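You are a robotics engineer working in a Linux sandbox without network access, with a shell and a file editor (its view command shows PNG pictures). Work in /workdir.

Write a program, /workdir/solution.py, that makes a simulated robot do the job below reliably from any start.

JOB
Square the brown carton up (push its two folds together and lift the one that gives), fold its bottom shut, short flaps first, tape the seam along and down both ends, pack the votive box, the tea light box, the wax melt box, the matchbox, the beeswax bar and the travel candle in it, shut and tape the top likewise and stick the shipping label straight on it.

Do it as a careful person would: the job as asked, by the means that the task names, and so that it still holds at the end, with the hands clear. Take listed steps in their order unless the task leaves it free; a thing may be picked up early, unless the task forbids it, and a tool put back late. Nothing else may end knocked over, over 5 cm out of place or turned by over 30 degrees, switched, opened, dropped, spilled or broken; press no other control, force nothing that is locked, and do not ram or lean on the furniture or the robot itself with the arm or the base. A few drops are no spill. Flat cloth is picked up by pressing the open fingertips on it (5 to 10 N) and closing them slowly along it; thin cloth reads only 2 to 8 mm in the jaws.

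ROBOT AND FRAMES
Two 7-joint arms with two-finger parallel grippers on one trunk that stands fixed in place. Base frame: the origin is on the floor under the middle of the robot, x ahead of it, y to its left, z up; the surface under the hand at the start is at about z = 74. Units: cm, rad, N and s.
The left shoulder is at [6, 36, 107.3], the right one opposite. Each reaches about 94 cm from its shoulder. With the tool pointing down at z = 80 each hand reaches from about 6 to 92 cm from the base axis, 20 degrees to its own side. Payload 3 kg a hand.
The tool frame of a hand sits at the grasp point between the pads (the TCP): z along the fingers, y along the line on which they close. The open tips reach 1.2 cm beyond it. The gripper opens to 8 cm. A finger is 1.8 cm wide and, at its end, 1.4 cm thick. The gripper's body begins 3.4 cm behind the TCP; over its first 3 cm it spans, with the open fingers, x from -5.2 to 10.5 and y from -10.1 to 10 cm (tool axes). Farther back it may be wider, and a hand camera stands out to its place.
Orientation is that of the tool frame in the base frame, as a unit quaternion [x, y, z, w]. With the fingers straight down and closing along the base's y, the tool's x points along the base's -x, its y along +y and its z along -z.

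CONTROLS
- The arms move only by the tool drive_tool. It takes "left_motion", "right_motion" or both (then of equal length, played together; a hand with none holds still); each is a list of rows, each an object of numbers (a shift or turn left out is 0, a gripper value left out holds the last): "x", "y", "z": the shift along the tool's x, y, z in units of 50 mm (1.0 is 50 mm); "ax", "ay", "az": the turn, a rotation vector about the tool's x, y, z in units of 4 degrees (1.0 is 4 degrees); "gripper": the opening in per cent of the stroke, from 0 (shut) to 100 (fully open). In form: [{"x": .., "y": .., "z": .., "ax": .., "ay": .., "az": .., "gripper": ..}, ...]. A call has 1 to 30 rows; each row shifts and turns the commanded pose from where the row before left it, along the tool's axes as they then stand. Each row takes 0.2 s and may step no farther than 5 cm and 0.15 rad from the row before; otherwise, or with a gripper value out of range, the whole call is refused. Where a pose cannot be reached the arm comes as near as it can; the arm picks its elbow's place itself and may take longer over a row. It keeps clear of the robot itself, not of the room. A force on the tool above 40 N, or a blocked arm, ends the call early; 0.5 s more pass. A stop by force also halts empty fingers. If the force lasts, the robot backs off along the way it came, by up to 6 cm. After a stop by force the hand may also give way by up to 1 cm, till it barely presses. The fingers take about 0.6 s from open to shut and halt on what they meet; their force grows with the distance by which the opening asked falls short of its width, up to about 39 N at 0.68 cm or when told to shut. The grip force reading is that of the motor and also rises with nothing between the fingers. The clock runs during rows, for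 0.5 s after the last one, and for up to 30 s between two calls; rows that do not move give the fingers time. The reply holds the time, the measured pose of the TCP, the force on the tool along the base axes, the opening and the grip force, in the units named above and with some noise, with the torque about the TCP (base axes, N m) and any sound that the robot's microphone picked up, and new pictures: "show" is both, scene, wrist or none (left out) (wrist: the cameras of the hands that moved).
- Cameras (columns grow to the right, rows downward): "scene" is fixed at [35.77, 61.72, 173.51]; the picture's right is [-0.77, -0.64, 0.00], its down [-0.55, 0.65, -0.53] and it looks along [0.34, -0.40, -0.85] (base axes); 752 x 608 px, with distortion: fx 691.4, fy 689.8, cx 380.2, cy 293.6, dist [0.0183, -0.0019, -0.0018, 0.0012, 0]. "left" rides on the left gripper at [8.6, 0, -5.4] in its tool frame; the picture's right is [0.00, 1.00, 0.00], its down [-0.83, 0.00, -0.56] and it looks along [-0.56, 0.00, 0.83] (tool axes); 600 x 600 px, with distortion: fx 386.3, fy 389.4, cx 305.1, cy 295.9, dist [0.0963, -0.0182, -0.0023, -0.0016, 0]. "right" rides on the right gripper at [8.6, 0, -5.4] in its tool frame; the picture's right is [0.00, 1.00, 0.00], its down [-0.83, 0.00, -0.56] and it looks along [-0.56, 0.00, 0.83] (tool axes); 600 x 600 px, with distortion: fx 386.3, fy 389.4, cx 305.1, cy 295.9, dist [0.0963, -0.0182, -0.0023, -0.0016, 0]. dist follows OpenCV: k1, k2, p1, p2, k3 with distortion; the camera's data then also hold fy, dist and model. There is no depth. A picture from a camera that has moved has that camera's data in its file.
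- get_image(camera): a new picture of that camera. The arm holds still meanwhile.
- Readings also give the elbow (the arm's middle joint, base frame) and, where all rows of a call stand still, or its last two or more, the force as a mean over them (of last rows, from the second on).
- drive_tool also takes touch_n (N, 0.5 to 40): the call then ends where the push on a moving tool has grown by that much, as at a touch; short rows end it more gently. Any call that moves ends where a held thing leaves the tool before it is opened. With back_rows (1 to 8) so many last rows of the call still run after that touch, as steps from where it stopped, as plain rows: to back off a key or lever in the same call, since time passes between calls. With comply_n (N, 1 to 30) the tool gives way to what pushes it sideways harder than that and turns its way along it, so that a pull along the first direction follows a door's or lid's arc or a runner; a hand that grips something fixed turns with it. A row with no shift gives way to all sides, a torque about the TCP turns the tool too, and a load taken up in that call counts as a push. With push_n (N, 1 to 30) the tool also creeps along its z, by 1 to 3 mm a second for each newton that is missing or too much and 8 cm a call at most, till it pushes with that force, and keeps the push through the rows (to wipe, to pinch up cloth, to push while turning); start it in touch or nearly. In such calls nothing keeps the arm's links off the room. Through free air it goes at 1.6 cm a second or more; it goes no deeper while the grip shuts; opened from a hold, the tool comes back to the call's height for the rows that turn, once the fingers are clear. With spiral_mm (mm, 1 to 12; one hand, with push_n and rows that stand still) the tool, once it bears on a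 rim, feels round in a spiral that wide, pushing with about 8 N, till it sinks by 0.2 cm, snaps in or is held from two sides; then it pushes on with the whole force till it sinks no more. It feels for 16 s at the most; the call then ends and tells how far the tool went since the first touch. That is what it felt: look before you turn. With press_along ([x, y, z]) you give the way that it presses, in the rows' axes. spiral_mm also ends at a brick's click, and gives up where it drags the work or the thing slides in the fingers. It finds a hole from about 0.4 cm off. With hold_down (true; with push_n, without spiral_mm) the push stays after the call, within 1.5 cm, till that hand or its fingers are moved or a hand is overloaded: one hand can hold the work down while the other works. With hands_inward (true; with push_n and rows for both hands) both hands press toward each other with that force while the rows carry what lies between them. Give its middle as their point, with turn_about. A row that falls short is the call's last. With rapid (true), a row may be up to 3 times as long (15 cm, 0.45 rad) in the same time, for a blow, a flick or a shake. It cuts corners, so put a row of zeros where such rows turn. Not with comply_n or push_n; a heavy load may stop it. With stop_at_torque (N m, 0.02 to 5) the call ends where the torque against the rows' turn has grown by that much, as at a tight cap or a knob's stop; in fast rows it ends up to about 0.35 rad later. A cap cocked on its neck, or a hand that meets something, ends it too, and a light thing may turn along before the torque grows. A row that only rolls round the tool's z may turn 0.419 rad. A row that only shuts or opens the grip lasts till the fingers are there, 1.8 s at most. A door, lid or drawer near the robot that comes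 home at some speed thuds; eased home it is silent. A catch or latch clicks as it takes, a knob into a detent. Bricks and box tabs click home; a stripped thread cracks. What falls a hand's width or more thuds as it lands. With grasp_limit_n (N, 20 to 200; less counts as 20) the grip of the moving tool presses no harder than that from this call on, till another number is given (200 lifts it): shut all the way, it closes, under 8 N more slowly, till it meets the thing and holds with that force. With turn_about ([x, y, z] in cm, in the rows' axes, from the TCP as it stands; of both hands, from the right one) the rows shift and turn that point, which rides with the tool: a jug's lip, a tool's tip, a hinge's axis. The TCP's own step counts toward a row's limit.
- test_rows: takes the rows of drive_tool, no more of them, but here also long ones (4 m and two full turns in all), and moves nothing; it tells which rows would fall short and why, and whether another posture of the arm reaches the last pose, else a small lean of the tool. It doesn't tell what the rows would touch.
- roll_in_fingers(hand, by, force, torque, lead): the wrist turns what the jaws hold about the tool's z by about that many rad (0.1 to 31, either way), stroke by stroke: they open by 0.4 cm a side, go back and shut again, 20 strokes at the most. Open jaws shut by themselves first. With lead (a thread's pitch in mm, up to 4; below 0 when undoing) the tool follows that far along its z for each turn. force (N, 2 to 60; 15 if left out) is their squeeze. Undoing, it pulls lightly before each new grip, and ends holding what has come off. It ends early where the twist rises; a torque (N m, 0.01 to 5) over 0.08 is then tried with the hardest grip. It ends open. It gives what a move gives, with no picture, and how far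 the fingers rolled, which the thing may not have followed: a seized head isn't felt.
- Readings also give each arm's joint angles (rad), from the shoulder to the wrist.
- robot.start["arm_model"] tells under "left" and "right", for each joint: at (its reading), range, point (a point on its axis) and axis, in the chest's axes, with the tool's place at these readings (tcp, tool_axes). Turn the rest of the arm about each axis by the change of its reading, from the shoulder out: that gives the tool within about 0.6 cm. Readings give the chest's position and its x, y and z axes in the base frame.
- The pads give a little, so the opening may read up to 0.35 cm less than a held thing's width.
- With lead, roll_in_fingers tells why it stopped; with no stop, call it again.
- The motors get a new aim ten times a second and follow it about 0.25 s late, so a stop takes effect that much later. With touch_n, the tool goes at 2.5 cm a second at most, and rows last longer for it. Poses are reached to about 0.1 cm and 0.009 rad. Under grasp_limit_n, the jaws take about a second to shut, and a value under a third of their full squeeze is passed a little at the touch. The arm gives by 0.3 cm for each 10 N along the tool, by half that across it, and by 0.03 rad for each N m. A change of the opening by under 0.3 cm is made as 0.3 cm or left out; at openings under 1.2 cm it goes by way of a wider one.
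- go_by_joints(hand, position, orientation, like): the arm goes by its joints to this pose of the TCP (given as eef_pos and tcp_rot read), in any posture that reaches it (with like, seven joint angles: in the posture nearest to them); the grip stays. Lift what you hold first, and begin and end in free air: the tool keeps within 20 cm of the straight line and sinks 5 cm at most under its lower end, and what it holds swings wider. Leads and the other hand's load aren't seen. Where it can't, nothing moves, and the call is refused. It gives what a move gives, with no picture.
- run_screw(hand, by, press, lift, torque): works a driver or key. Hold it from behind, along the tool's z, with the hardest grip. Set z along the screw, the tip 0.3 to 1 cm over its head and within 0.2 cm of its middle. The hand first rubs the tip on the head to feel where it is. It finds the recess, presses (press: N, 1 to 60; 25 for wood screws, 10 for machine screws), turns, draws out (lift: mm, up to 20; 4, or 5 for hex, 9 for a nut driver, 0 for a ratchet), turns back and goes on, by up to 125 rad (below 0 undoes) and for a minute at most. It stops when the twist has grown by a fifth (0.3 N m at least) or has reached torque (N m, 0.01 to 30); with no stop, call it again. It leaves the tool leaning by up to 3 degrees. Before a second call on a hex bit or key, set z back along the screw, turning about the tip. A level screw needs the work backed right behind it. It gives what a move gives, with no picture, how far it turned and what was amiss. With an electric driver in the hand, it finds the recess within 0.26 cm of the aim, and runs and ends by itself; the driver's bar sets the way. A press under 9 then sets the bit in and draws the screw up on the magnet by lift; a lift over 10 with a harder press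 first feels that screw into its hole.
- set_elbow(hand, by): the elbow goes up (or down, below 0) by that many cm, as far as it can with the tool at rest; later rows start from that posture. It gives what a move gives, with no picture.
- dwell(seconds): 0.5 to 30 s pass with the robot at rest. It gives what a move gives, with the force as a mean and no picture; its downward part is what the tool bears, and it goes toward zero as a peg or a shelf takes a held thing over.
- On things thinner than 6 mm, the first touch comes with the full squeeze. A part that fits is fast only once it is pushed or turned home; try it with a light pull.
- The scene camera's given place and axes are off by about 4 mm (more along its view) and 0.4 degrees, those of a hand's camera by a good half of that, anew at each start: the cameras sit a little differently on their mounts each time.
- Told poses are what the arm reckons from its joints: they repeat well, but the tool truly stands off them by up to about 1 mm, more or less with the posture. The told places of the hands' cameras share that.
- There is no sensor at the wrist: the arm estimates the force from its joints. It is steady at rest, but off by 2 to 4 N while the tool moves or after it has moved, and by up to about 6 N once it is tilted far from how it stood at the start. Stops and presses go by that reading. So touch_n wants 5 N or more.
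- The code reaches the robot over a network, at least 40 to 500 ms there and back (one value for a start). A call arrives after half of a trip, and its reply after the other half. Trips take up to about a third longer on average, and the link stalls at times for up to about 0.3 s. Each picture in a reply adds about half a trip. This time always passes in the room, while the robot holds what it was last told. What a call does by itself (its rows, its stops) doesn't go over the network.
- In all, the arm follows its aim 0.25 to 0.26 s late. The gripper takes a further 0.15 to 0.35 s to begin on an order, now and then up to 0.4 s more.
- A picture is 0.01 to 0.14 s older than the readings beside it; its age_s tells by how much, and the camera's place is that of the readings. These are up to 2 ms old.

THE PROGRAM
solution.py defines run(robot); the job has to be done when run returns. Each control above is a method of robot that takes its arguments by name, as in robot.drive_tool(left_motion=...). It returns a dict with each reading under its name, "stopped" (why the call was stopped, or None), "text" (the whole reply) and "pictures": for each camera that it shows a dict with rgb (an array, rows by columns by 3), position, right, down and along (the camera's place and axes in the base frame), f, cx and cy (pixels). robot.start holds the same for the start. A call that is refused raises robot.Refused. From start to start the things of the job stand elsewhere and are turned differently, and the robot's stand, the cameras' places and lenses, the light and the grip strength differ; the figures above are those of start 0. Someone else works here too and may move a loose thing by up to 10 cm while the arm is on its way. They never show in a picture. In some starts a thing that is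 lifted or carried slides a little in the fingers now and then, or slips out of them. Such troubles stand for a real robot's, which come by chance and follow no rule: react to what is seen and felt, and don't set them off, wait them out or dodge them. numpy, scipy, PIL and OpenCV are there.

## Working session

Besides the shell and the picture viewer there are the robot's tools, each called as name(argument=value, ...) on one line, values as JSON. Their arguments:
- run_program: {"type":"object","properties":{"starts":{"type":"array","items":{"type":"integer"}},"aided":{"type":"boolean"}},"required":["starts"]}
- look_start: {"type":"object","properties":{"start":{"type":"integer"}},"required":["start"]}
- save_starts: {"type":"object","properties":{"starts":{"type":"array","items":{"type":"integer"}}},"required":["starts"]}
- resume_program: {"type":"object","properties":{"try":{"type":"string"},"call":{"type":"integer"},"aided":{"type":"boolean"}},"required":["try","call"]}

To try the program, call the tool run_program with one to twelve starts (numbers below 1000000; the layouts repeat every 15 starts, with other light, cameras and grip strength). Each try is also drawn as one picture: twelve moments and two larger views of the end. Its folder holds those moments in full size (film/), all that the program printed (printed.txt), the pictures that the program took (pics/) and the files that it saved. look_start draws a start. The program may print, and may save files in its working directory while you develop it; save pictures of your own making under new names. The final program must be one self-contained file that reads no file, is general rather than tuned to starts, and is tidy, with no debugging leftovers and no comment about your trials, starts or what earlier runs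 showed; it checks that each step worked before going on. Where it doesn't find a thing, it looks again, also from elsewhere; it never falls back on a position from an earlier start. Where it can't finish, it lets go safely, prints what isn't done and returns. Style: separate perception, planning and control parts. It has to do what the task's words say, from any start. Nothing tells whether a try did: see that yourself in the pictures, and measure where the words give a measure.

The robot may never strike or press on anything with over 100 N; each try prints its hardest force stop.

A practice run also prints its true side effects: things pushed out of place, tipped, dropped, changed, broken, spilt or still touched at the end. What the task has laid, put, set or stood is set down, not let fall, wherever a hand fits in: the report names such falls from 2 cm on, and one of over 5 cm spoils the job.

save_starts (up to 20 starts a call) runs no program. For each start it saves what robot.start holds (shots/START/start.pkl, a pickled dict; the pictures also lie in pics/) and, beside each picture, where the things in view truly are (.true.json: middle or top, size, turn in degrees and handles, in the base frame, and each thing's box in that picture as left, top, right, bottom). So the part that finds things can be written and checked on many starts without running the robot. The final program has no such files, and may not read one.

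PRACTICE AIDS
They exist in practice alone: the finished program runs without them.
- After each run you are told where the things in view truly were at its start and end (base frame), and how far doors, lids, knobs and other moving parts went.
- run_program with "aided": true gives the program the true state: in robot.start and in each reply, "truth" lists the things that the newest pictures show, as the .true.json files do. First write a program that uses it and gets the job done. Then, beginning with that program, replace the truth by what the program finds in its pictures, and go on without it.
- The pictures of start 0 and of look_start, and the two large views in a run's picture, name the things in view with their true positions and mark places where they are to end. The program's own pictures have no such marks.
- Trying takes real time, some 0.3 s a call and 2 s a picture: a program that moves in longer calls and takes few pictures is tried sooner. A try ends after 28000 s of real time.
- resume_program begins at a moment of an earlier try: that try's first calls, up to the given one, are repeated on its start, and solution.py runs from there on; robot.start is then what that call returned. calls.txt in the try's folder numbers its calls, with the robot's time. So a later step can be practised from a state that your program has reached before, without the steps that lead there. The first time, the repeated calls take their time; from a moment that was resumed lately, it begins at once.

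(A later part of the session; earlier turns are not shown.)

```bash
cd /workdir/dev; sed -n 331,642p d_control.py
```

```text
    arms.set_jaw(RIGHT, 1.6)
    arms.shift(RIGHT, -6 * e1, step=1.5)
    arms.move(LEFT, *map(straddle, (78, 85, 90)))
    level = Pose(arms.aim[RIGHT].p - 12 * e2 + 4 * Z, pinch.R)
    arms.move(RIGHT, level, Pose(level.p + 4 * e1 - 12 * e2 + 6 * Z, rot(e2, -40) @ tool_axes(-Z, -e2)))
    leaning = arms.aim[LEFT]
    arms.press(LEFT, [leaning.turned(e2, tilt - 18, leaning.at(0, 0, TIP)).shifted(0.9 * (abs(sin(tilt)) - sin(18)) * Z)
                      for tilt in sweep(18, -29, 4)], 12, -Z)
    arms.press(LEFT, [arms.aim[LEFT]] * 8, 25, -Z, hold_down=True)


def hold_seam(arms, top):
    """Hold down long flaps that already lie shut."""
    e1, e2, _ = top.R.T
    hold = Pose.placing([0, 0, TIP], top.at(-2, 0, 0.2), rot(e2, -29) @ tool_axes(-Z, -e1), 8)
    arms.swing({LEFT: [hold.shifted(15 * Z), hold.shifted(3 * Z)]})
    arms.move(LEFT, hold, step=0.7)
    arms.press(LEFT, [arms.aim[LEFT]] * 8, 25, -Z, hold_down=True)


def hold_left_flap(arms, top):
    """Take the left hand off the seam and hold the carton down beside it."""
    e1, e2, _ = top.R.T
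    side = Pose.placing([0.9, 0, TIP], top.at(0, 6.3, 0), rot(e1, -35) @ tool_axes(-Z, e2), 8)
    lifted = arms.aim[LEFT].shifted(4 * Z)
    arms.move(LEFT, lifted, step=0.7)
    arms.travel({LEFT: [lifted.shifted(14 * e2 + 2 * Z), side.shifted(10 * e2 + 6 * Z), side.shifted(3 * Z)]})
    arms.move(LEFT, side.shifted(0.2 * Z), step=0.7)
    arms.press(LEFT, [arms.aim[LEFT]] * 8, 22, -Z, hold_down=True)


class Taping:
    """One strip from the gun in the right hand: up the far wall, along the seam toward the robot, down the near wall.

    The gun rips as tape pays out and snaps as it is cut. It twists in the jaws if pressed hard, so its pressure is
    set by how far the hand is told into the card, and it passes both corners with room to spare.
    """

    END, TAIL = LONG / 2 + CARD, 5.0
    START = END + ROLLER_RADIUS + 2.5, -TAIL - 0.2, 87

    def __init__(self, arms, top):
        self.arms, self.top, self.grip, self.handle, self.attached = arms, top, GUN_GRASP, arms.jaw(RIGHT), False
        self.e1, self.e2 = top.R[:, 0], top.R[:, 1]

    def gun(self, along, height, slope, twist=0):
        """The hand that has the roller at a place, or presses it toward the robot from there by a twist of the jaws."""
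        hand = gun_frame(self.top.at(along, 0, height), -self.e1, slope) * self.grip
        return hand.turned(self.e2, twist, hand.p)

    def roller(self):
        return self.top.local((self.arms.pose(RIGHT) * self.grip.inverse()).p)

    def roll(self, *stations, **options):
        """Take the roller through places as for `gun`; gives whether tape paid out on the way."""
        self.arms.move(RIGHT, *[self.gun(*station) for station in stations], **options)
        return self.listen(*stations[-1][3:])

    def listen(self, twist=0):
        tlog(self, "")  #D
        sounds = [sound for sound in self.arms.heard() if sound in ("rip", "snap")]
        self.attached = sounds[-1] == "rip" if sounds else self.attached
        if abs(self.arms.jaw(RIGHT) - self.handle) > 0.3 + twist / 20:
            raise Failed("the gun has turned in the fingers")
        return "rip" in sounds

    def approach(self):
        """Raise the gun about its heavy head, which would sag in the fingers if lifted level, and carry it low to the far wall."""
        arms, start = self.arms, self.gun(*self.START)
        low = carried_low(Pose(start.p - 4 * self.e2, rot(self.e1, -40) @ start.R), self.grip, 1.0)
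        arms.move(RIGHT, *gun_turn(arms.aim[RIGHT], low.R, self.grip, 0.3), step=2.5, turn=5)
        arms.travel({RIGHT: [beside(self.top, low), low, start]}, step=2.5)

    def allow_for(self, slide):
        """Go on with the gun as it now sits in the fingers, unless that is too far off."""
        if abs(slide[0]) > 1.5 or abs(slide[3]) > 10:
            raise Failed("the gun has slid in the fingers")
        if abs(slide[0]) > 0.5 or abs(slide[3]) > 2.5:
            self.grip = gun_grip(slide)
            self.arms.travel({RIGHT: [self.gun(*self.START)]}, step=1.5)

    def lay(self):
        self.up_far_wall()
        self.along_seam()
        self.down_near_wall()
        self.cut()

    def up_far_wall(self):
        arms, wall, low = self.arms, self.END + ROLLER_RADIUS, -self.TAIL - 0.2
        self.roll((wall + 1.2, low, 87), step=0.7)
        free = arms.torque(RIGHT) @ self.e2
        for along in sweep(wall + 1.2, wall - 2.4, 0.3):
            if self.roll((along, low, 87)) or free - arms.torque(RIGHT) @ self.e2 > 0.3:
                break
        else:
            raise Failed("the roller does not meet the far wall")
        say("|touch")  #D
        # Jaws bear more the farther they are twisted on the handle, which makes up for a weak grip.
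        along, least = along - 1.0, np.clip(1.1 * (30 - arms.grip_force(RIGHT)), 0, 12)
        for twist in (least, least + 2, least + 4):
            self.roll((along, low + 0.3 + (twist - least) / 12, 87, twist), step=0.3, turn=1.5)
            if self.attached:
                break
        if not self.roll((along, -0.7, 87, twist), (along, -0.1, 87), (along, ROLLER_RADIUS + 0.8, 87), step=0.5, turn=2):
            raise Failed("no tape was laid on the far wall")

    def along_seam(self):
        say("|top")  #D
        self.roll((self.END - 0.7, ROLLER_RADIUS + 0.8, 87), (self.END - 0.9, ROLLER_RADIUS - 0.3, 87), step=0.4)
        for along, slope in ((self.END - 1.2, 87), (self.END - 2.0, 88), (5, 95)):
            self.roll((along, self.roller()[2] - 0.3, slope), step=0.6)
        # The roller now bears on the top, whose height is known: that tells where the handle really sits in the jaws.
        self.grip = self.grip.shifted((ROLLER_RADIUS - 0.05 - self.roller()[2]) * X)
        hold_left_flap(self.arms, self.top)
        height = ROLLER_RADIUS - 0.4
        if not self.roll((0, height, 80), (-5, height, 80), (1 - self.END, height, 70), step=0.6):
            raise Failed("no tape was laid along the seam")

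    def down_near_wall(self):
        say("|near")  #D
        arms, clear, height = self.arms, -self.END - ROLLER_RADIUS - 1.0, ROLLER_RADIUS - 0.2
        self.roll((-self.END - 0.4, height, 68), (clear, height, 65), step=0.4)
        self.roll(*[(clear, 0.2, slope) for slope in sweep(65, 0, 5)], (clear, -0.5, 0))
        arms.press(RIGHT, [arms.aim[RIGHT].shifted(-0.7 * Z)], 8, self.e1, step=0.07)
        self.listen()
        if self.roller()[2] > -0.6:
            raise Failed("the roller is caught on the near corner")
        arms.shift(RIGHT, (-self.TAIL - self.roller()[2]) * Z, step=0.5)
        if not self.listen():
            raise Failed("no tape was laid on the near wall")

    def cut(self):
        """Tip the gun about its roller till the blade crosses the taut tape."""
        say("|cut")  #D
        arms = self.arms
        axle = (arms.aim[RIGHT] * self.grip.inverse()).p
        for turn in (30, 10, 10, 5, 5, 5, 5, 5):
            if not self.attached:
                break
            arms.move(RIGHT, *[arms.aim[RIGHT].turned(self.e2, angle, axle).shifted(-angle / 200 * Z) for angle in sweep(0, turn, 3)])
            self.listen()
        if self.attached:
            raise Failed("the tape was not cut")
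        arms.shift(RIGHT, -4 * self.e1, step=0.8)
        arms.forget_aim(RIGHT)


def take_gun(arms, grasp):
    arms.move(RIGHT, grasp.shifted(4 * Z), grasp, step=1.5)
    arms.set_jaw(RIGHT, 0)
    if not 1.7 < arms.jaw(RIGHT) < 2.7:
        raise Failed("the fingers did not close on the gun's handle")


def return_gun(arms, place, grip, top):
    """Carry the gun round the right side of the carton to just over its place."""
    way = gun_turn(gun_grasp(place, grip), arms.aim[RIGHT].R, grip, 4.5)
    arms.travel({RIGHT: [beside(top, arms.aim[RIGHT].shifted(Z)), *way[::-1]]}, step=2.5, turn=5)


def tow_gun(arms, way):
    """Pinch the gun's roller and draw it along the table."""
    arms.swing({RIGHT: [way[0].backed(26), way[0].backed(4)]})
    arms.move(RIGHT, way[0], step=0.5, touch_n=10)
    arms.set_jaw(RIGHT, 0)
    if not 2 < arms.jaw(RIGHT) < 3:
        raise Failed("the fingers did not close on the gun's roller")
    arms.move(RIGHT, *[pose.opened(None) for pose in way[1:]], step=1.5)
    arms.set_jaw(RIGHT, way[0].jaw)
    arms.shift(RIGHT, 8 * Z)


def carry_gun(arms, grasp, lane):
    """Take the gun that was just gripped over its place; if it has far to turn, it does so at y = `lane`."""
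    lifted, goal = arms.aim[RIGHT].shifted(9 * Z), grasp.shifted(9 * Z)
    arms.move(RIGHT, lifted, step=2.5)
    if turn_between(lifted.R, goal.R) > 30:
        spot = [min(lifted.p[0], 70), lane, lifted.p[2]]
        arms.move(RIGHT, lifted.shifted((lane - lifted.p[1]) * Y), Pose(spot, lifted.R), step=2.5)
        arms.swing({RIGHT: [Pose(spot, goal.R)]}, turn=6)
    arms.travel({RIGHT: [goal]}, step=2.5)


def lay_gun_down(arms, grasp):
    arms.move(RIGHT, grasp.shifted(2.5 * Z), step=1)
    arms.follow({RIGHT: [grasp.shifted(-0.3 * Z)]}, step=0.3, touch_n=10)
    say(f"gun{arms.pose(RIGHT).p[2] - grasp.p[2]:.1f}")  #D
    arms.set_jaw(RIGHT, 6)
    arms.shift(RIGHT, 8 * Z)


def turn_over(arms, carton, station, confirm):
    """Clamp the long walls and roll the carton onto its taped bottom.

    Fingertips hold only where they lie nearly flat on the wall; a hand that is pitched down more merely backs it.
    """
    depth, half = 8.4, SHORT / 2 + CARD
    start, end = carton.top.shifted(-(depth + 0.15) * Z), station.shifted((depth - 0.1) * Z)

    def hands(axle, roll, left_pitch, right_pitch, play=-0.6):
        e1, e2, upper = axle.R[:, 0], axle.R[:, 1], 0.9 * Z
        left, right = tool_axes(-e2, Z), rot(e2, roll) @ tool_axes(e2, -Z)
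        return {hand: Pose.placing(upper @ R + [0, 0, TIP], axle.p + SIDE[hand] * (half + play) * e2 + upper, rot(e1, SIDE[hand] * pitch) @ R, jaw)
                for hand, R, pitch, jaw in ((LEFT, left, left_pitch, 0), (RIGHT, right, right_pitch, 8))}

    def ways(*stages):
        return {hand: [hands(*stage)[hand] for stage in stages] for hand in HANDS}

    for hand in HANDS:
        arms.jump(hand, Pose(start.at(-2, 23 * SIDE[hand], 24), DOWN if hand == LEFT else tool_axes(-Z, -Y)))
    arms.travel({hand: [pose.shifted(14 * Z), pose.shifted(5 * Z)] for hand, pose in hands(start, 0, 8, 42, 4).items()})
    confirm()
    arms.travel(ways((start, 0, 8, 42, 3)))
    arms.drive(ways((start, 0, 8, 42)), step=0.5)
    up, over = start.at_height(TABLE + 23), end.at_height(TABLE + 23)
    arms.drive(ways((up, 0, 8, 42)), step=1.5)
    arms.drive(ways(*[(up, 0, 8, pitch) for pitch in sweep(42, 0, 4)], *[(up, 0, pitch, 0) for pitch in sweep(8, 25, 4)]))
    arms.drive(ways(*[(between(up, over, roll / 180), roll, 25, 0) for roll in sweep(0, 180, 5)], (over, 180, 25, 4), (over, 180, 25, 9)))
    arms.drive(ways((end.shifted(2 * Z), 180, 25, 9)), step=1.5)
    arms.drive(ways((end, 180, 25, 9)), step=0.4)
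    arms.drive(ways((end, 180, 25, 9, 3)), step=0.6)
    arms.drive(ways((end.shifted(26 * Z), 180, 25, 25, 12)))


def flare_long_flaps(arms, carton, confirm):
    """Bend the long flaps far out, so that they stay clear of the hand that packs."""
    rim, (e1, e2, _) = carton.rim, carton.rim.R.T
    first = {LEFT: -carton.flaps[LEFT_FLAP] - 10, RIGHT: -carton.flaps[RIGHT_FLAP] - 10}

    def touch(hand, bend):
        side = SIDE[hand]
        R = rot(e1, -side * 15) @ tool_axes(-Z, side * e2)
        return on_flap(rim.at(0, side * (SHORT / 2 + CARD), 0), side * e2, R, max(bend, first[hand]), 6)

    ready = {hand: touch(hand, first[hand]) for hand in HANDS}
    arms.swing({hand: [pose.shifted(12 * Z + 8 * SIDE[hand] * e2), pose.shifted(5 * Z)] for hand, pose in ready.items()})
    confirm()
    arms.drive({hand: [pose] for hand, pose in ready.items()}, step=1.5)
    arms.drive({hand: [touch(hand, bend) for bend in (*sweep(min(first.values()), 115, 5), *sweep(115, 50, 6))] for hand in HANDS})
    arms.drive({hand: [arms.aim[hand].shifted(10 * Z)] for hand in HANDS})


def holds(arms, name):
    return arms.jaw(LEFT) > min(SIZE[name]) - 0.5 and arms.grip_force(LEFT) > 5


def grasp_good(arms, name, grasp):
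    """Close on the good from the hover, and lift it off the table."""
    arms.move(LEFT, grasp.backed(5), step=1.5)
    why = arms.follow({LEFT: [grasp]}, step=0.5, touch_n=10)
    if why and arms.aim[LEFT].apart(grasp, 3) > 0.7:
        raise Stopped(why)
    arms.set_jaw(LEFT, 0, grasp_limit_n=20)
    if not holds(arms, name) or arms.jaw(LEFT) > grasp.jaw - 0.5:
        raise Failed(f"the fingers did not close on the {name}")
    arms.shift(LEFT, 3 * Z + unit(SHOULDER[LEFT] - grasp.p), step=1)


def set_down(arms, name, goal, feel=True):
    """Lower the held good till it bears on what is under it, and let it go."""
    arms.travel({LEFT: [goal.at_height(min(arms.aim[LEFT].p[2], goal.p[2] + 4.5))]}, step=2)
    if not holds(arms, name):
        raise Failed(f"the {name} slipped out of the fingers")
    if not arms.follow({LEFT: [goal.shifted(0.5 * Z)]}, step=0.4, touch_n=10) and feel:
        arms.follow({LEFT: [goal.shifted(-0.8 * Z)]}, step=0.12, touch_n=7)
    if arms.pose(LEFT).p[2] > goal.p[2] + 1.2:
        say(f"high{arms.pose(LEFT).p[2] - goal.p[2]:.1f}")  #D
        arms.press(LEFT, [arms.aim[LEFT]] * 12, 14, -Z)
    say(f"{name[:3]}{arms.pose(LEFT).p[2] - goal.p[2]:.1f}")  #D
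    arms.set_jaw(LEFT, arms.jaw(LEFT) + 1.5)


def push_aside(arms, floor):
    """Push the box just set down to the right wall, where the hand has no room to set it."""
    R = arms.aim[LEFT].R
    start, end = Pose(floor.at(0, 5.0, 4.2), R), Pose(floor.at(0, 1.2, 4.2), R)
    arms.shift(LEFT, 3.7 * Z, step=1)
    arms.move(LEFT, start.shifted(2.5 * Z).opened(0), start, step=1)
    arms.move(LEFT, end, step=0.5)
    arms.shift(LEFT, floor.R[:, 1] + Z, step=1)


def take_label(arms, label):
    """Pinch the label's free end and peel it off the feeder."""
    forward, pinch = label.R[:, 0], label_pinch(label)
    arms.travel({RIGHT: [pinch.shifted(-5 * forward - 0.5 * Z)]})
    arms.move(RIGHT, pinch.shifted(-0.5 * Z), pinch, step=1)
    arms.set_jaw(RIGHT, 0)
    rep(arms, "label")  #D
    arms.shift(RIGHT, -2 * forward + 2 * Z, step=0.4)
    arms.shift(RIGHT, -5 * forward + 14 * Z, step=1)


def stick_label(arms, place, lowest):
    """Set the label's far end on the carton, lay it down toward the robot, and slide the finger out from under it."""
    e1, first = place.R[:, 0], laying_pose(place, 58)
    arms.travel({RIGHT: [first.shifted(6 * Z).opened(0), first.shifted(Z)]}, step=2.5)
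    arms.move(RIGHT, first, step=0.4)
    arms.move(RIGHT, *[laying_pose(place, slope) for slope in (*sweep(58, 30, 3), *sweep(30, lowest, 1.5), 14.5)])
    arms.move(RIGHT, *[arms.aim[RIGHT].shifted(0.25 * Z).opened(1.6)] * 2)
    arms.shift(RIGHT, -4.5 * e1, step=0.3)
    arms.shift(RIGHT, -3 * e1 + 8 * Z, step=1)


def smooth_label(arms, label):
    """Stroke the label down from end to end with the shut fingertips."""
    e1 = label.R[:, 0]
    start = Pose.placing([0.9, 0, TIP], label.at(LABEL_LENGTH / 2 - 1.5, -1, 0), rot(e1, 20) @ label_axes(e1, 90), 0)
    arms.travel({RIGHT: [start.shifted(8 * Z), start.shifted(0.6 * Z)]})
    arms.press(RIGHT, [arms.aim[RIGHT]] * 6, 8, -Z)
    arms.press(RIGHT, [arms.aim[RIGHT].shifted((3 - LABEL_LENGTH) * e1)], 8, -Z, step=0.4)
    arms.shift(RIGHT, 6 * Z, step=1.5)
```

```bash
cd /workdir/dev; cat a_core.py; cat dbg2.py
```

```text
"""Set up, pack, tape and label a folding carton with two arms.

The file has five parts: geometry, perception, planning, control, and the job that ties them together.
Lengths are in cm, angles in degrees, forces in N.
"""
import contextlib
import math

import cv2
import numpy as np
from scipy.ndimage import map_coordinates
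from scipy.optimize import least_squares
from scipy.spatial import cKDTree
from scipy.spatial.transform import Rotation

# ======================================================================================================================
# Geometry
# ======================================================================================================================

X, Y, Z = np.eye(3)
LEFT, RIGHT = HANDS = "left", "right"
SIDE = {LEFT: 1, RIGHT: -1}
SHOULDER = {LEFT: np.array([6.0, 36.0, 107.3]), RIGHT: np.array([6.0, -36.0, 107.3])}
TABLE, TABLE_EDGE = 74.0, 53.0
TIP = 1.2


class Failed(Exception):
    """A step of the job could not be done."""


class Stopped(Failed):
    """A move ended early."""


def unit(v):
    v = np.asarray(v, float)
    return v / np.linalg.norm(v)


def rot(axis, degrees):
    return Rotation.from_rotvec(unit(axis) * math.radians(degrees)).as_matrix()


def sin(degrees):
    return math.sin(math.radians(degrees))


def cos(degrees):
    return math.cos(math.radians(degrees))


def heading(degrees):
    return np.array([cos(degrees), sin(degrees), 0.0])


def bearing(v):
    return math.degrees(math.atan2(v[1], v[0]))


def wrap(degrees, period=360.0):
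    return (degrees + period / 2) % period - period / 2


def ramp(value, start, end):
    return float(np.clip((value - start) / (end - start), 0, 1))


def sweep(start, end, step):
    """Values after `start` up to `end`, no more than `step` apart."""
    return np.linspace(start, end, max(math.ceil(abs(end - start) / step), 1) + 1)[1:]


def tool_axes(fingers, camera):
    """Tool frame with the fingers along one vector and the camera toward another."""
    z = unit(fingers)
    x = unit(camera - z * (z @ camera))
    return np.column_stack([x, np.cross(z, x), z])


def turn_between(a, b):
    return math.degrees(Rotation.from_matrix(a.T @ b).magnitude())


DOWN = tool_axes(-Z, -X)


class Pose:
    """A place p and an orientation R, optionally with a jaw opening."""

    def __init__(self, p, R, jaw=None):
        self.p, self.R, self.jaw = np.asarray(p, float), R, jaw

    @staticmethod
    def level(x, y, z, yaw):
        return Pose([x, y, z], rot(Z, yaw))

    @staticmethod
    def placing(local, point, R, jaw=None):
        """The pose that has orientation R and puts its own point `local` at `point`."""
        return Pose(np.asarray(point, float) - R @ np.asarray(local, float), R, jaw)

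    @property
    def yaw(self):
        return bearing(self.R[:, 0])

    def at(self, *local):
        return self.p + self.R @ np.array(local, float)

    def carry(self, points):
        return self.p + points @ self.R.T

    def local(self, points):
        return (np.asarray(points, float) - self.p) @ self.R

    def shifted(self, by):
        return Pose(self.p + by, self.R, self.jaw)

    def backed(self, distance):
        return self.shifted(-distance * self.R[:, 2])

    def at_height(self, z):
        return Pose([*self.p[:2], z], self.R, self.jaw)

    def turned(self, axis, degrees, about):
        Q = rot(axis, degrees)
        return Pose(about + Q @ (self.p - about), Q @ self.R, self.jaw)

    def opened(self, jaw):
        return Pose(self.p, self.R, jaw)

    def apart(self, other, lever=10.0):
        """How far a point `lever` from the origin may lie from its place under the other pose."""
        return np.linalg.norm(self.p - other.p) + lever * math.radians(turn_between(self.R, other.R))

    def __mul__(self, other):
        return Pose(self.p + self.R @ other.p, self.R @ other.R, other.jaw)

    def inverse(self):
        return Pose(-self.p @ self.R, self.R.T)


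def between(a, b, share):
    spin = Rotation.from_matrix(a.R.T @ b.R).as_rotvec()
    return Pose(a.p + (b.p - a.p) * share, a.R @ Rotation.from_rotvec(spin * share).as_matrix(), b.jaw)


def box(low, high):
    return np.array([[x, y, z] for x in (low[0], high[0]) for y in (low[1], high[1]) for z in (low[2], high[2])], float)


def drum(x, y, radius, low, high):
    return np.array([[x + radius * cos(a), y + radius * sin(a), z] for a in range(0, 360, 15) for z in (low, high)])


def cloud(parts):
    """Points about a centimetre apart all over the parts, which are boxes or drums."""
    points = [np.zeros((0, 3))]
    for part in parts:
        if len(part) == 8:
            edges = part[[4, 2, 1]] - part[0]
            shares = [np.linspace(0, 1, round(np.linalg.norm(edge)) + 1) for edge in edges]
            points.append(part[0] + np.stack(np.meshgrid(*shares), -1).reshape(-1, 3) @ edges)
        else:
            low, high = part[::2], part[1::2]
            points += [low + share * (high - low) for share in np.linspace(0, 1, 5)]
            points += [high + share * (high.mean(axis=0) - high) for share in (0.25, 0.5, 0.75)]
    return np.vstack(points)


def hand_boxes(jaw):
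    """Lower and upper corners of the gripper's parts in the tool frame: body, motor, camera and fingers."""
    half = jaw / 2
    fingers = np.array([[-0.9, half, -2.4, 0.9, half + 1.4, TIP], [-1.05, half, -3.4, 1.05, half + 2.6, -1.6]])
    return np.vstack([[[-2.9, -10.2, -11, 2.9, 10.2, -3.4], [-5.2, -1.5, -8.2, -2.5, 1.5, -4.5], [7.6, -1.4, -8.4, 11.1, 1.4, -5.1]],
                      fingers, fingers[:, [0, 4, 2, 3, 1, 5]] * [1, -1, 1, 1, -1, 1]]).reshape(-1, 2, 3)


# The carton: inner lengths of its walls, width of its flaps, thickness of its card.
LONG, SHORT, DEPTH, FLAP, CARD = 22.0, 16.0, 10.2, 8.0, 0.35
FAR_FLAP, LEFT_FLAP, NEAR_FLAP, RIGHT_FLAP = range(4)


def tube_parts(skew, upper, lower):
    """Walls and flaps of the carton around its middle, x along the long walls and z along the tube.

    `skew` is the angle between its walls; `upper` and `lower` are the angles of the flaps, 0 open and 90 shut.
    """
    long, short = LONG / 2 * X, SHORT / 2 * heading(skew)
    corners, parts = box((-1, 0, 0), (1, 1, CARD)), []
    for k, (middle, half) in enumerate(((long, short), (short, -long), (-long, -short), (-short, long))):
        inward, crease = np.cross(Z, unit(half)), DEPTH / 2 - (0.4 if k in (FAR_FLAP, NEAR_FLAP) else 0)
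        parts.append(middle - crease * Z + corners @ [half, 2 * crease * Z, -inward])
        for up, angle in ((Z, upper[k]), (-Z, lower[k])):
            along, normal = cos(angle) * up + sin(angle) * inward, sin(angle) * up - cos(angle) * inward
            parts.append(middle + crease * up + corners @ [half - 0.15 * unit(half), FLAP * along, normal])
    return parts


class LyingCarton:
    """The tube on its front wall: `hinge` is the middle of that wall's right crease, `axis` runs from bottom to top."""

    def __init__(self, x, y, yaw, skew):
        self.values, self.skew = [x, y, yaw, skew], skew
        self.hinge, self.axis, self.across = np.array([x, y, TABLE + CARD]), heading(yaw), heading(yaw + 90)

    def fold(self, skew):
        return self.hinge + SHORT * (sin(skew) * Z - cos(skew) * self.across)

    def shifted(self, by, skew=None):
        return LyingCarton(*(self.hinge + by)[:2], self.values[2], self.skew if skew is None else skew)

    @property
    def middle(self):
        return (self.hinge + self.fold(self.skew) + LONG * self.across) / 2

    def parts(self):
        frame = Pose(self.middle, np.column_stack([-self.across, Z, -self.axis]))
        return [frame.carry(part) for part in tube_parts(self.skew, [0] * 4, [0] * 4)]


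class StandingCarton:
    """The tube on end, either on its open top flaps or on its shut bottom; x runs along the seam, away from the robot."""

    def __init__(self, upright, x, y, yaw, skew, *flaps):
        self.upright, self.values, self.skew, self.flaps = upright, [x, y, yaw, skew, *flaps], skew, np.array(flaps)
        self.rim = Pose.level(x, y, TABLE + DEPTH + (0 if upright else FLAP), yaw)
        self.top, self.floor = self.rim.shifted(CARD * Z), self.rim.at_height(TABLE + 0.4)

    def with_flaps(self, short, long):
        return StandingCarton(self.upright, *self.values[:4], short, long, short, long)

    def parts(self):
        frame = self.rim.shifted(-DEPTH / 2 * Z)
        return [frame.carry(part) for part in tube_parts(self.skew, self.flaps, [90 * self.upright] * 4)]


TEA, VOTIVE, CANDLE = "tea light box", "votive box", "travel candle"
WAX, MATCHES, BEESWAX = "wax melt box", "matchbox", "beeswax bar"
SIZE = {TEA: (8.2, 4.2, 3.4), VOTIVE: (4.8, 4.8, 4.2), CANDLE: (5.5, 5.5, 3.7),
        WAX: (8.5, 5.0, 2.8), MATCHES: (5.8, 3.8, 1.8), BEESWAX: (6.6, 3.0, 2.2)}


def good_shape(name):
    """A good in its own frame: origin under its middle, x along it."""
    length, width, height = SIZE[name]
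    if name == CANDLE:
        return drum(0, 0, width / 2, 0, height)
    return box((-length / 2, -width / 2, 0), (length / 2, width / 2, height))


# The tape gun lies on its side; its x runs from the handle to the roller.
GUN_LEVEL, ROLLER, ROLLER_RADIUS = TABLE + 2.9, np.array([14.2, -5.1, 0.0]), 1.15
GUN_HANDLE, GUN_ROLL = box((-15.3, -2.8, -1.6), (-2.3, -0.6, 1.6)), drum(3.8, 0.9, 5.3, -2.4, 2.4)
GUN_PARTS = [GUN_HANDLE, GUN_ROLL, box((8, -6.3, -2.9), (15.4, -1.5, 2.9))]
GUN_GRASP = Pose(np.array([-4.2, -1.7, 1.3]) - ROLLER, DOWN)


def gun_grip(seat):
    """The hand in the frame of the roller, off its proper grasp by a shift and a turn about the line between the pads."""
    return Pose(GUN_GRASP.p + seat[:3], rot(Y, seat[3]) @ GUN_GRASP.R)


# The label lies on its feeder; its x runs from the free end to the feeder.
LABEL_LEVEL, LABEL_LENGTH, LABEL_WIDTH = TABLE + 7.5, 11.4, 7.6
LABEL = box((-LABEL_LENGTH / 2, -LABEL_WIDTH / 2, -0.02), (LABEL_LENGTH / 2, LABEL_WIDTH / 2, 0))
FEEDER = box((-3.3, -6, -7.5), (8.5, 6, -0.7))
import os, pickle, sys, traceback
from c_plan import *  #D
DBG = dict(calls=0, shots=[], truth={}, resume=None, until=None, line=[], n=0, abort=False)
def say(s, end='; '):
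    with open('log.txt', 'a') as f: f.write(s + end)
def count(control):
    DBG['calls'] += 1
    if DBG['calls'] > 1200: raise SystemExit
def where(): return '<'.join(f'{t.name}' for t in reversed(traceback.extract_stack()[-7:-2]) if t.name not in ('follow','drive','move','shift','press','travel','swing','persist','run','<module>'))
def note(arms, why):
    if 'changed by as much' not in str(why): say(f"!{DBG['calls']} {where()}: {str(why)[:130]}")
def rep(a, tag=''):
    say(tag + ' ' + ' '.join((f"{h[0].upper()}{a.pose(h).p.round(1).tolist()}" if not tag else '') + f"F{a.force(h).round().astype(int).tolist()}w{a.jaw(h):.1f}" for h in HANDS).replace(', ', ','))
def tlog(t, tag):
    a = t.arms; r = t.roller()
    if r[0] > 12.8 and not a.sounds or tag is None: return
    say(f"{r[0]:.1f},{r[2]:.1f}T{a.torque(RIGHT)@t.e2:.1f}F{a.force(RIGHT)[2]:.0f}" + (f"w{a.jaw(RIGHT):.1f}" if abs(a.jaw(RIGHT)-2.2) > 0.1 else '') + ''.join(s[0] for s in a.sounds), end=' ')
def keep(reply, hand, view):
    T = reply.get('truth') or []
    T = {t['name']: t for t in (T['things'] if isinstance(T, dict) else T)}
    DBG['shots'] = DBG['shots'][-1:] + [T]; DBG['n'] = DBG['calls']
    pickle.dump((dict(reply), hand, view.white), open(f"v{DBG['calls']:03d}{hand[0]}.pkl", 'wb'))
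def cmp_flat(name, pose, q):
    t = DBG['shots'][-1].get(name); n = name.split()[-1 if name[0] in 'rs' else 0][:3]
    if pose is None: return say(f"{n}@{DBG['n']} unseen")
    if not t: return say(f"{n} q{q:.2f}") if 0 < q < 0.7 else None
    e = (pose.p - t['centre'])[:2]; a = 0 if name == CANDLE else wrap(pose.yaw - t['yaw'], 90)
    if np.abs(e).max() > 0.45 or abs(a) > 3: say(f"{n} e{e[0]:.1f},{e[1]:.1f},{a:.0f}" + (f" q{q:.2f}" if q else ''))
def cmp_carton(c, q, views):
    T = {}
    for s in DBG['shots'][-len(views):]: T.update(s)
    o = f"C@{DBG['n']} q{q:.2f} " + ','.join(f'{v:.1f}' if i < 2 else f'{v:.0f}' for i, v in enumerate(c.values))
    try:
        t = T['brown carton']; w = [s['now'] for n, s in T.items() if n.endswith(('left wall', 'right wall'))]
        th = w[0] if w else 180 - T['brown carton back wall']['now']
        if isinstance(c, LyingCarton):
            e = c.hinge + 11 * c.across - t['centre']; o += f" e{e[0]:.1f},{e[1]:.1f},{wrap(c.values[2]-t['yaw']-90):.0f},{c.skew-th:.0f}"
        else:
            e1 = heading(wrap(t['yaw'], 180)); f = np.array(t['centre']); e2 = np.cross(Z, e1)
            n = np.sign((c.rim.p - f) @ e2); e = c.rim.p - (f + n * e2 * (0.2 + 8 * sin(th)) + heading(t['yaw']) * 8 * cos(th))
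            o += f" e{e[0]:.1f},{e[1]:.1f},{wrap(c.values[2]-t['yaw'],180):.0f} th{th:.0f} " 
        if np.abs(e[:2]).max() < 0.45 and q > 0.7: o = f"C{DBG['n']} " + (f"{c.values[0]:.0f},{c.values[1]:.0f},{c.values[2]:.0f} s{th:.0f}")
    except Exception: pass
    say(o)
def failed(job):
    e = sys.exc_info()[1]; say(f"\nFAILED@{DBG['calls']} {str(e)[:70]} " + ' '.join([f'{t.name}:{t.lineno}' for t in traceback.extract_tb(e.__traceback__)][1:-1])); rep(job.arms)
    if DBG['abort']: raise SystemExit
def see_packed(job, name):
    job.view(LEFT); t = DBG['shots'][-1].get(name)
    if t and (abs(job.carton.floor.local(t['centre'])[0]) > 0.9 or t['tilt'] > 3 or abs(job.carton.floor.local(t['centre'])[1] - (-3.5 if name == TEA else SLOTS[name][0])) > 0.5): say(f"in {job.carton.floor.local(t['centre']).round(1).tolist()} y{wrap(t['yaw']-job.carton.floor.yaw-90,90):.0f} t{t['tilt']}".replace(', ', ','))
def stage(job, what):
    say(f"\n[{DBG['calls']}] {what.split()[0]}:", end=' ')
    pickle.dump({k: plain(v) for k, v in job.__dict__.items() if k not in ('arms', 'put_back')}, open(f"state{DBG['calls']}.pkl", 'wb'))
    DBG.setdefault('stages', []).append(what); pickle.dump(what, open(f"what{DBG['calls']}.pkl", 'wb'))
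    return DBG['until'] is not None and DBG['until'] in what
def plain(v):
    if isinstance(v, dict): return {k: plain(x) for k, x in v.items()}
    if isinstance(v, Pose): return ('Pose', v.p, v.R)
    if isinstance(v, LyingCarton): return ('LyingCarton', *v.values)
    if isinstance(v, StandingCarton): return ('StandingCarton', v.upright, *v.values)
    return v
def unplain(v):
    if isinstance(v, dict): return {k: unplain(x) for k, x in v.items()}
    return globals()[v[0]](*v[1:]) if isinstance(v, tuple) else v
def restore(job, steps):
    if not DBG['resume']: return steps
    folder, n = DBG['resume']; DBG['calls'] = n
    job.__dict__.update(unplain(pickle.load(open(f'/workdir/runs/{folder}/state{n}.pkl', 'rb'))))
    what = pickle.load(open(f'/workdir/runs/{folder}/what{n}.pkl', 'rb'))
    return steps[[s[0] for s in steps].index(what):]
```

```bash
cd /workdir/dev; python build.py; python -c "import ast;ast.parse(open('../solution.py').read())"; cat lg; cat build.py
```

```text
2252 lines
#!/bin/bash
# lg RUN : compact logs
cd /workdir/runs; for d in $1*; do echo "== $d"; sed -E 's/ [0-9.-]+,[0-9.-]+T[0-9.-]+F[0-9-]+[rs]*//g; s/C[0-9]+ [0-9,-]+ s(8[6-9]|2); //g; s/\|touch; \|top; \|near; \|cut; /TAPED /; s/ \(the readings[^;]*;[^;]*//; s/; the commanded[^;]*//; s/the force on the tool passed its limit at/F/g; s/(tea|vot|tra|wax|mat|bee|gun)-?0\.[0-5]; //g; s/ label F[^;]*;//' $d/log.txt | tr '\n' ' ' | cut -c1-1800; echo; done
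"""build.py [final] [key=value ...] -> /workdir/solution.py"""
import sys,re,os
os.chdir('/workdir/dev'); final='final' in sys.argv; out=[]
for f in ['a_core','b_see','c_plan']+([] if final else ['dbg2'])+['d_control','e_job']:
    L=[l for l in open(f+'.py').read().split('\n') if not (l.endswith('#D') and (final or l.startswith('from ')))]
    out.append('\n'.join(L).strip('\n'))
s='\n\n\n'.join(out)+'\n'
if not final: s+=''.join(f"DBG[{a.split('=')[0]!r}] = {a.split('=',1)[1]}\n" for a in sys.argv[1:])
open('/workdir/solution.py','w').write(s); compile(s,'solution','exec'); print(len(s.split('\n')),'lines')
```

run_program(starts=[15], aided=true)

```text
start 15: the program ran to its end; ended at 988 s after 500 calls; force stops 0; side effects: none; picture: runs/090_start15/film.png
truly, at the start (base frame, cm): brown carton middle [65.7, 14.7, 74.2], turned -67.0 degrees; votive box middle [60.0, 33.2, 76.1], turned 134.0 degrees; brown carton inside top [61.6, 12.9, 82.3], turned -67.0 degrees; tea light box middle [83.7, 56.4, 75.7], turned -113.0 degrees; wax melt box middle [70.6, 45.7, 75.4], turned 22.0 degrees; matchbox middle [72.3, 35.0, 74.9], turned -101.0 degrees; beeswax bar middle [84.7, 29.0, 75.1], turned 24.0 degrees; travel candle middle [54.7, 49.6, 75.8], turned 47.0 degrees; shipping label middle [84.8, -36.6, 81.5], turned -86.0 degrees; brown carton left bottom flap middle [56.5, 14.0, 74.8], turned to 0.0 degrees (shut 90.0, open 0.0); brown carton left wall middle [64.5, 17.4, 74.8], turned to 2.0 degrees (shut 90.0, open 0.0); brown carton left top flap middle [72.6, 20.9, 74.8], turned to 0.0 degrees (shut 90.0, open 0.0); brown carton front bottom flap middle [57.3, 11.1, 74.2], turned to 0.0 degrees (shut 90.0, open 0.0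); brown carton back bottom flap middle [63.5, -3.6, 75.1], turned to 0.0 degrees (shut 90.0, open 0.0); brown carton right bottom flap middle [65.1, -6.2, 74.5], turned to -0.0 degrees (shut 90.0, open 0.0); brown carton front top flap middle [74.1, 18.2, 74.2], turned to 0.0 degrees (shut 90.0, open 0.0)
truly, at the end (base frame, cm): brown carton middle [62.9, 15.9, 79.2], turned -2.0 degrees; shipping label middle [62.8, 4.2, 84.5], turned -93.0 degrees
truly, parts that move: brown carton left bottom flap turns from 90 (shut) to 0 (open) degrees: 0 at the start, 0 to 114.8 on the way, 89.7 at the end; brown carton left wall turns from 90 (shut) to 0 (open) degrees: 2 at the start, 2 to 109.5 on the way, 88.2 at the end; brown carton left top flap turns from 90 (shut) to 0 (open) degrees: 0 at the start, -0.4 to 117.4 on the way, 90 at the end; brown carton front bottom flap turns from 90 (shut) to 0 (open) degrees: 0 at the start, -1.5 to 90.3 on the way, 90 at the end; brown carton back bottom flap turns from 90 (shut) to 0 (open) degrees: 0 at the start, -2.7 to 90.3 on the way, 90 at the end; brown carton right bottom flap turns from 90 (shut) to 0 (open) degrees: -0 at the start, -0 to 116.9 on the way, 89.7 at the end; brown carton front top flap turns from 90 (shut) to 0 (open) degrees: 0 at the start, -85 to 90.3 on the way, 90.3 at the end; brown carton back wall turns from 90 (shut) to 0 (open) degrees: 178 at the start, 45 to 178 on the way, 91.8 at the end
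The carton is packed, taped and labelled.
```

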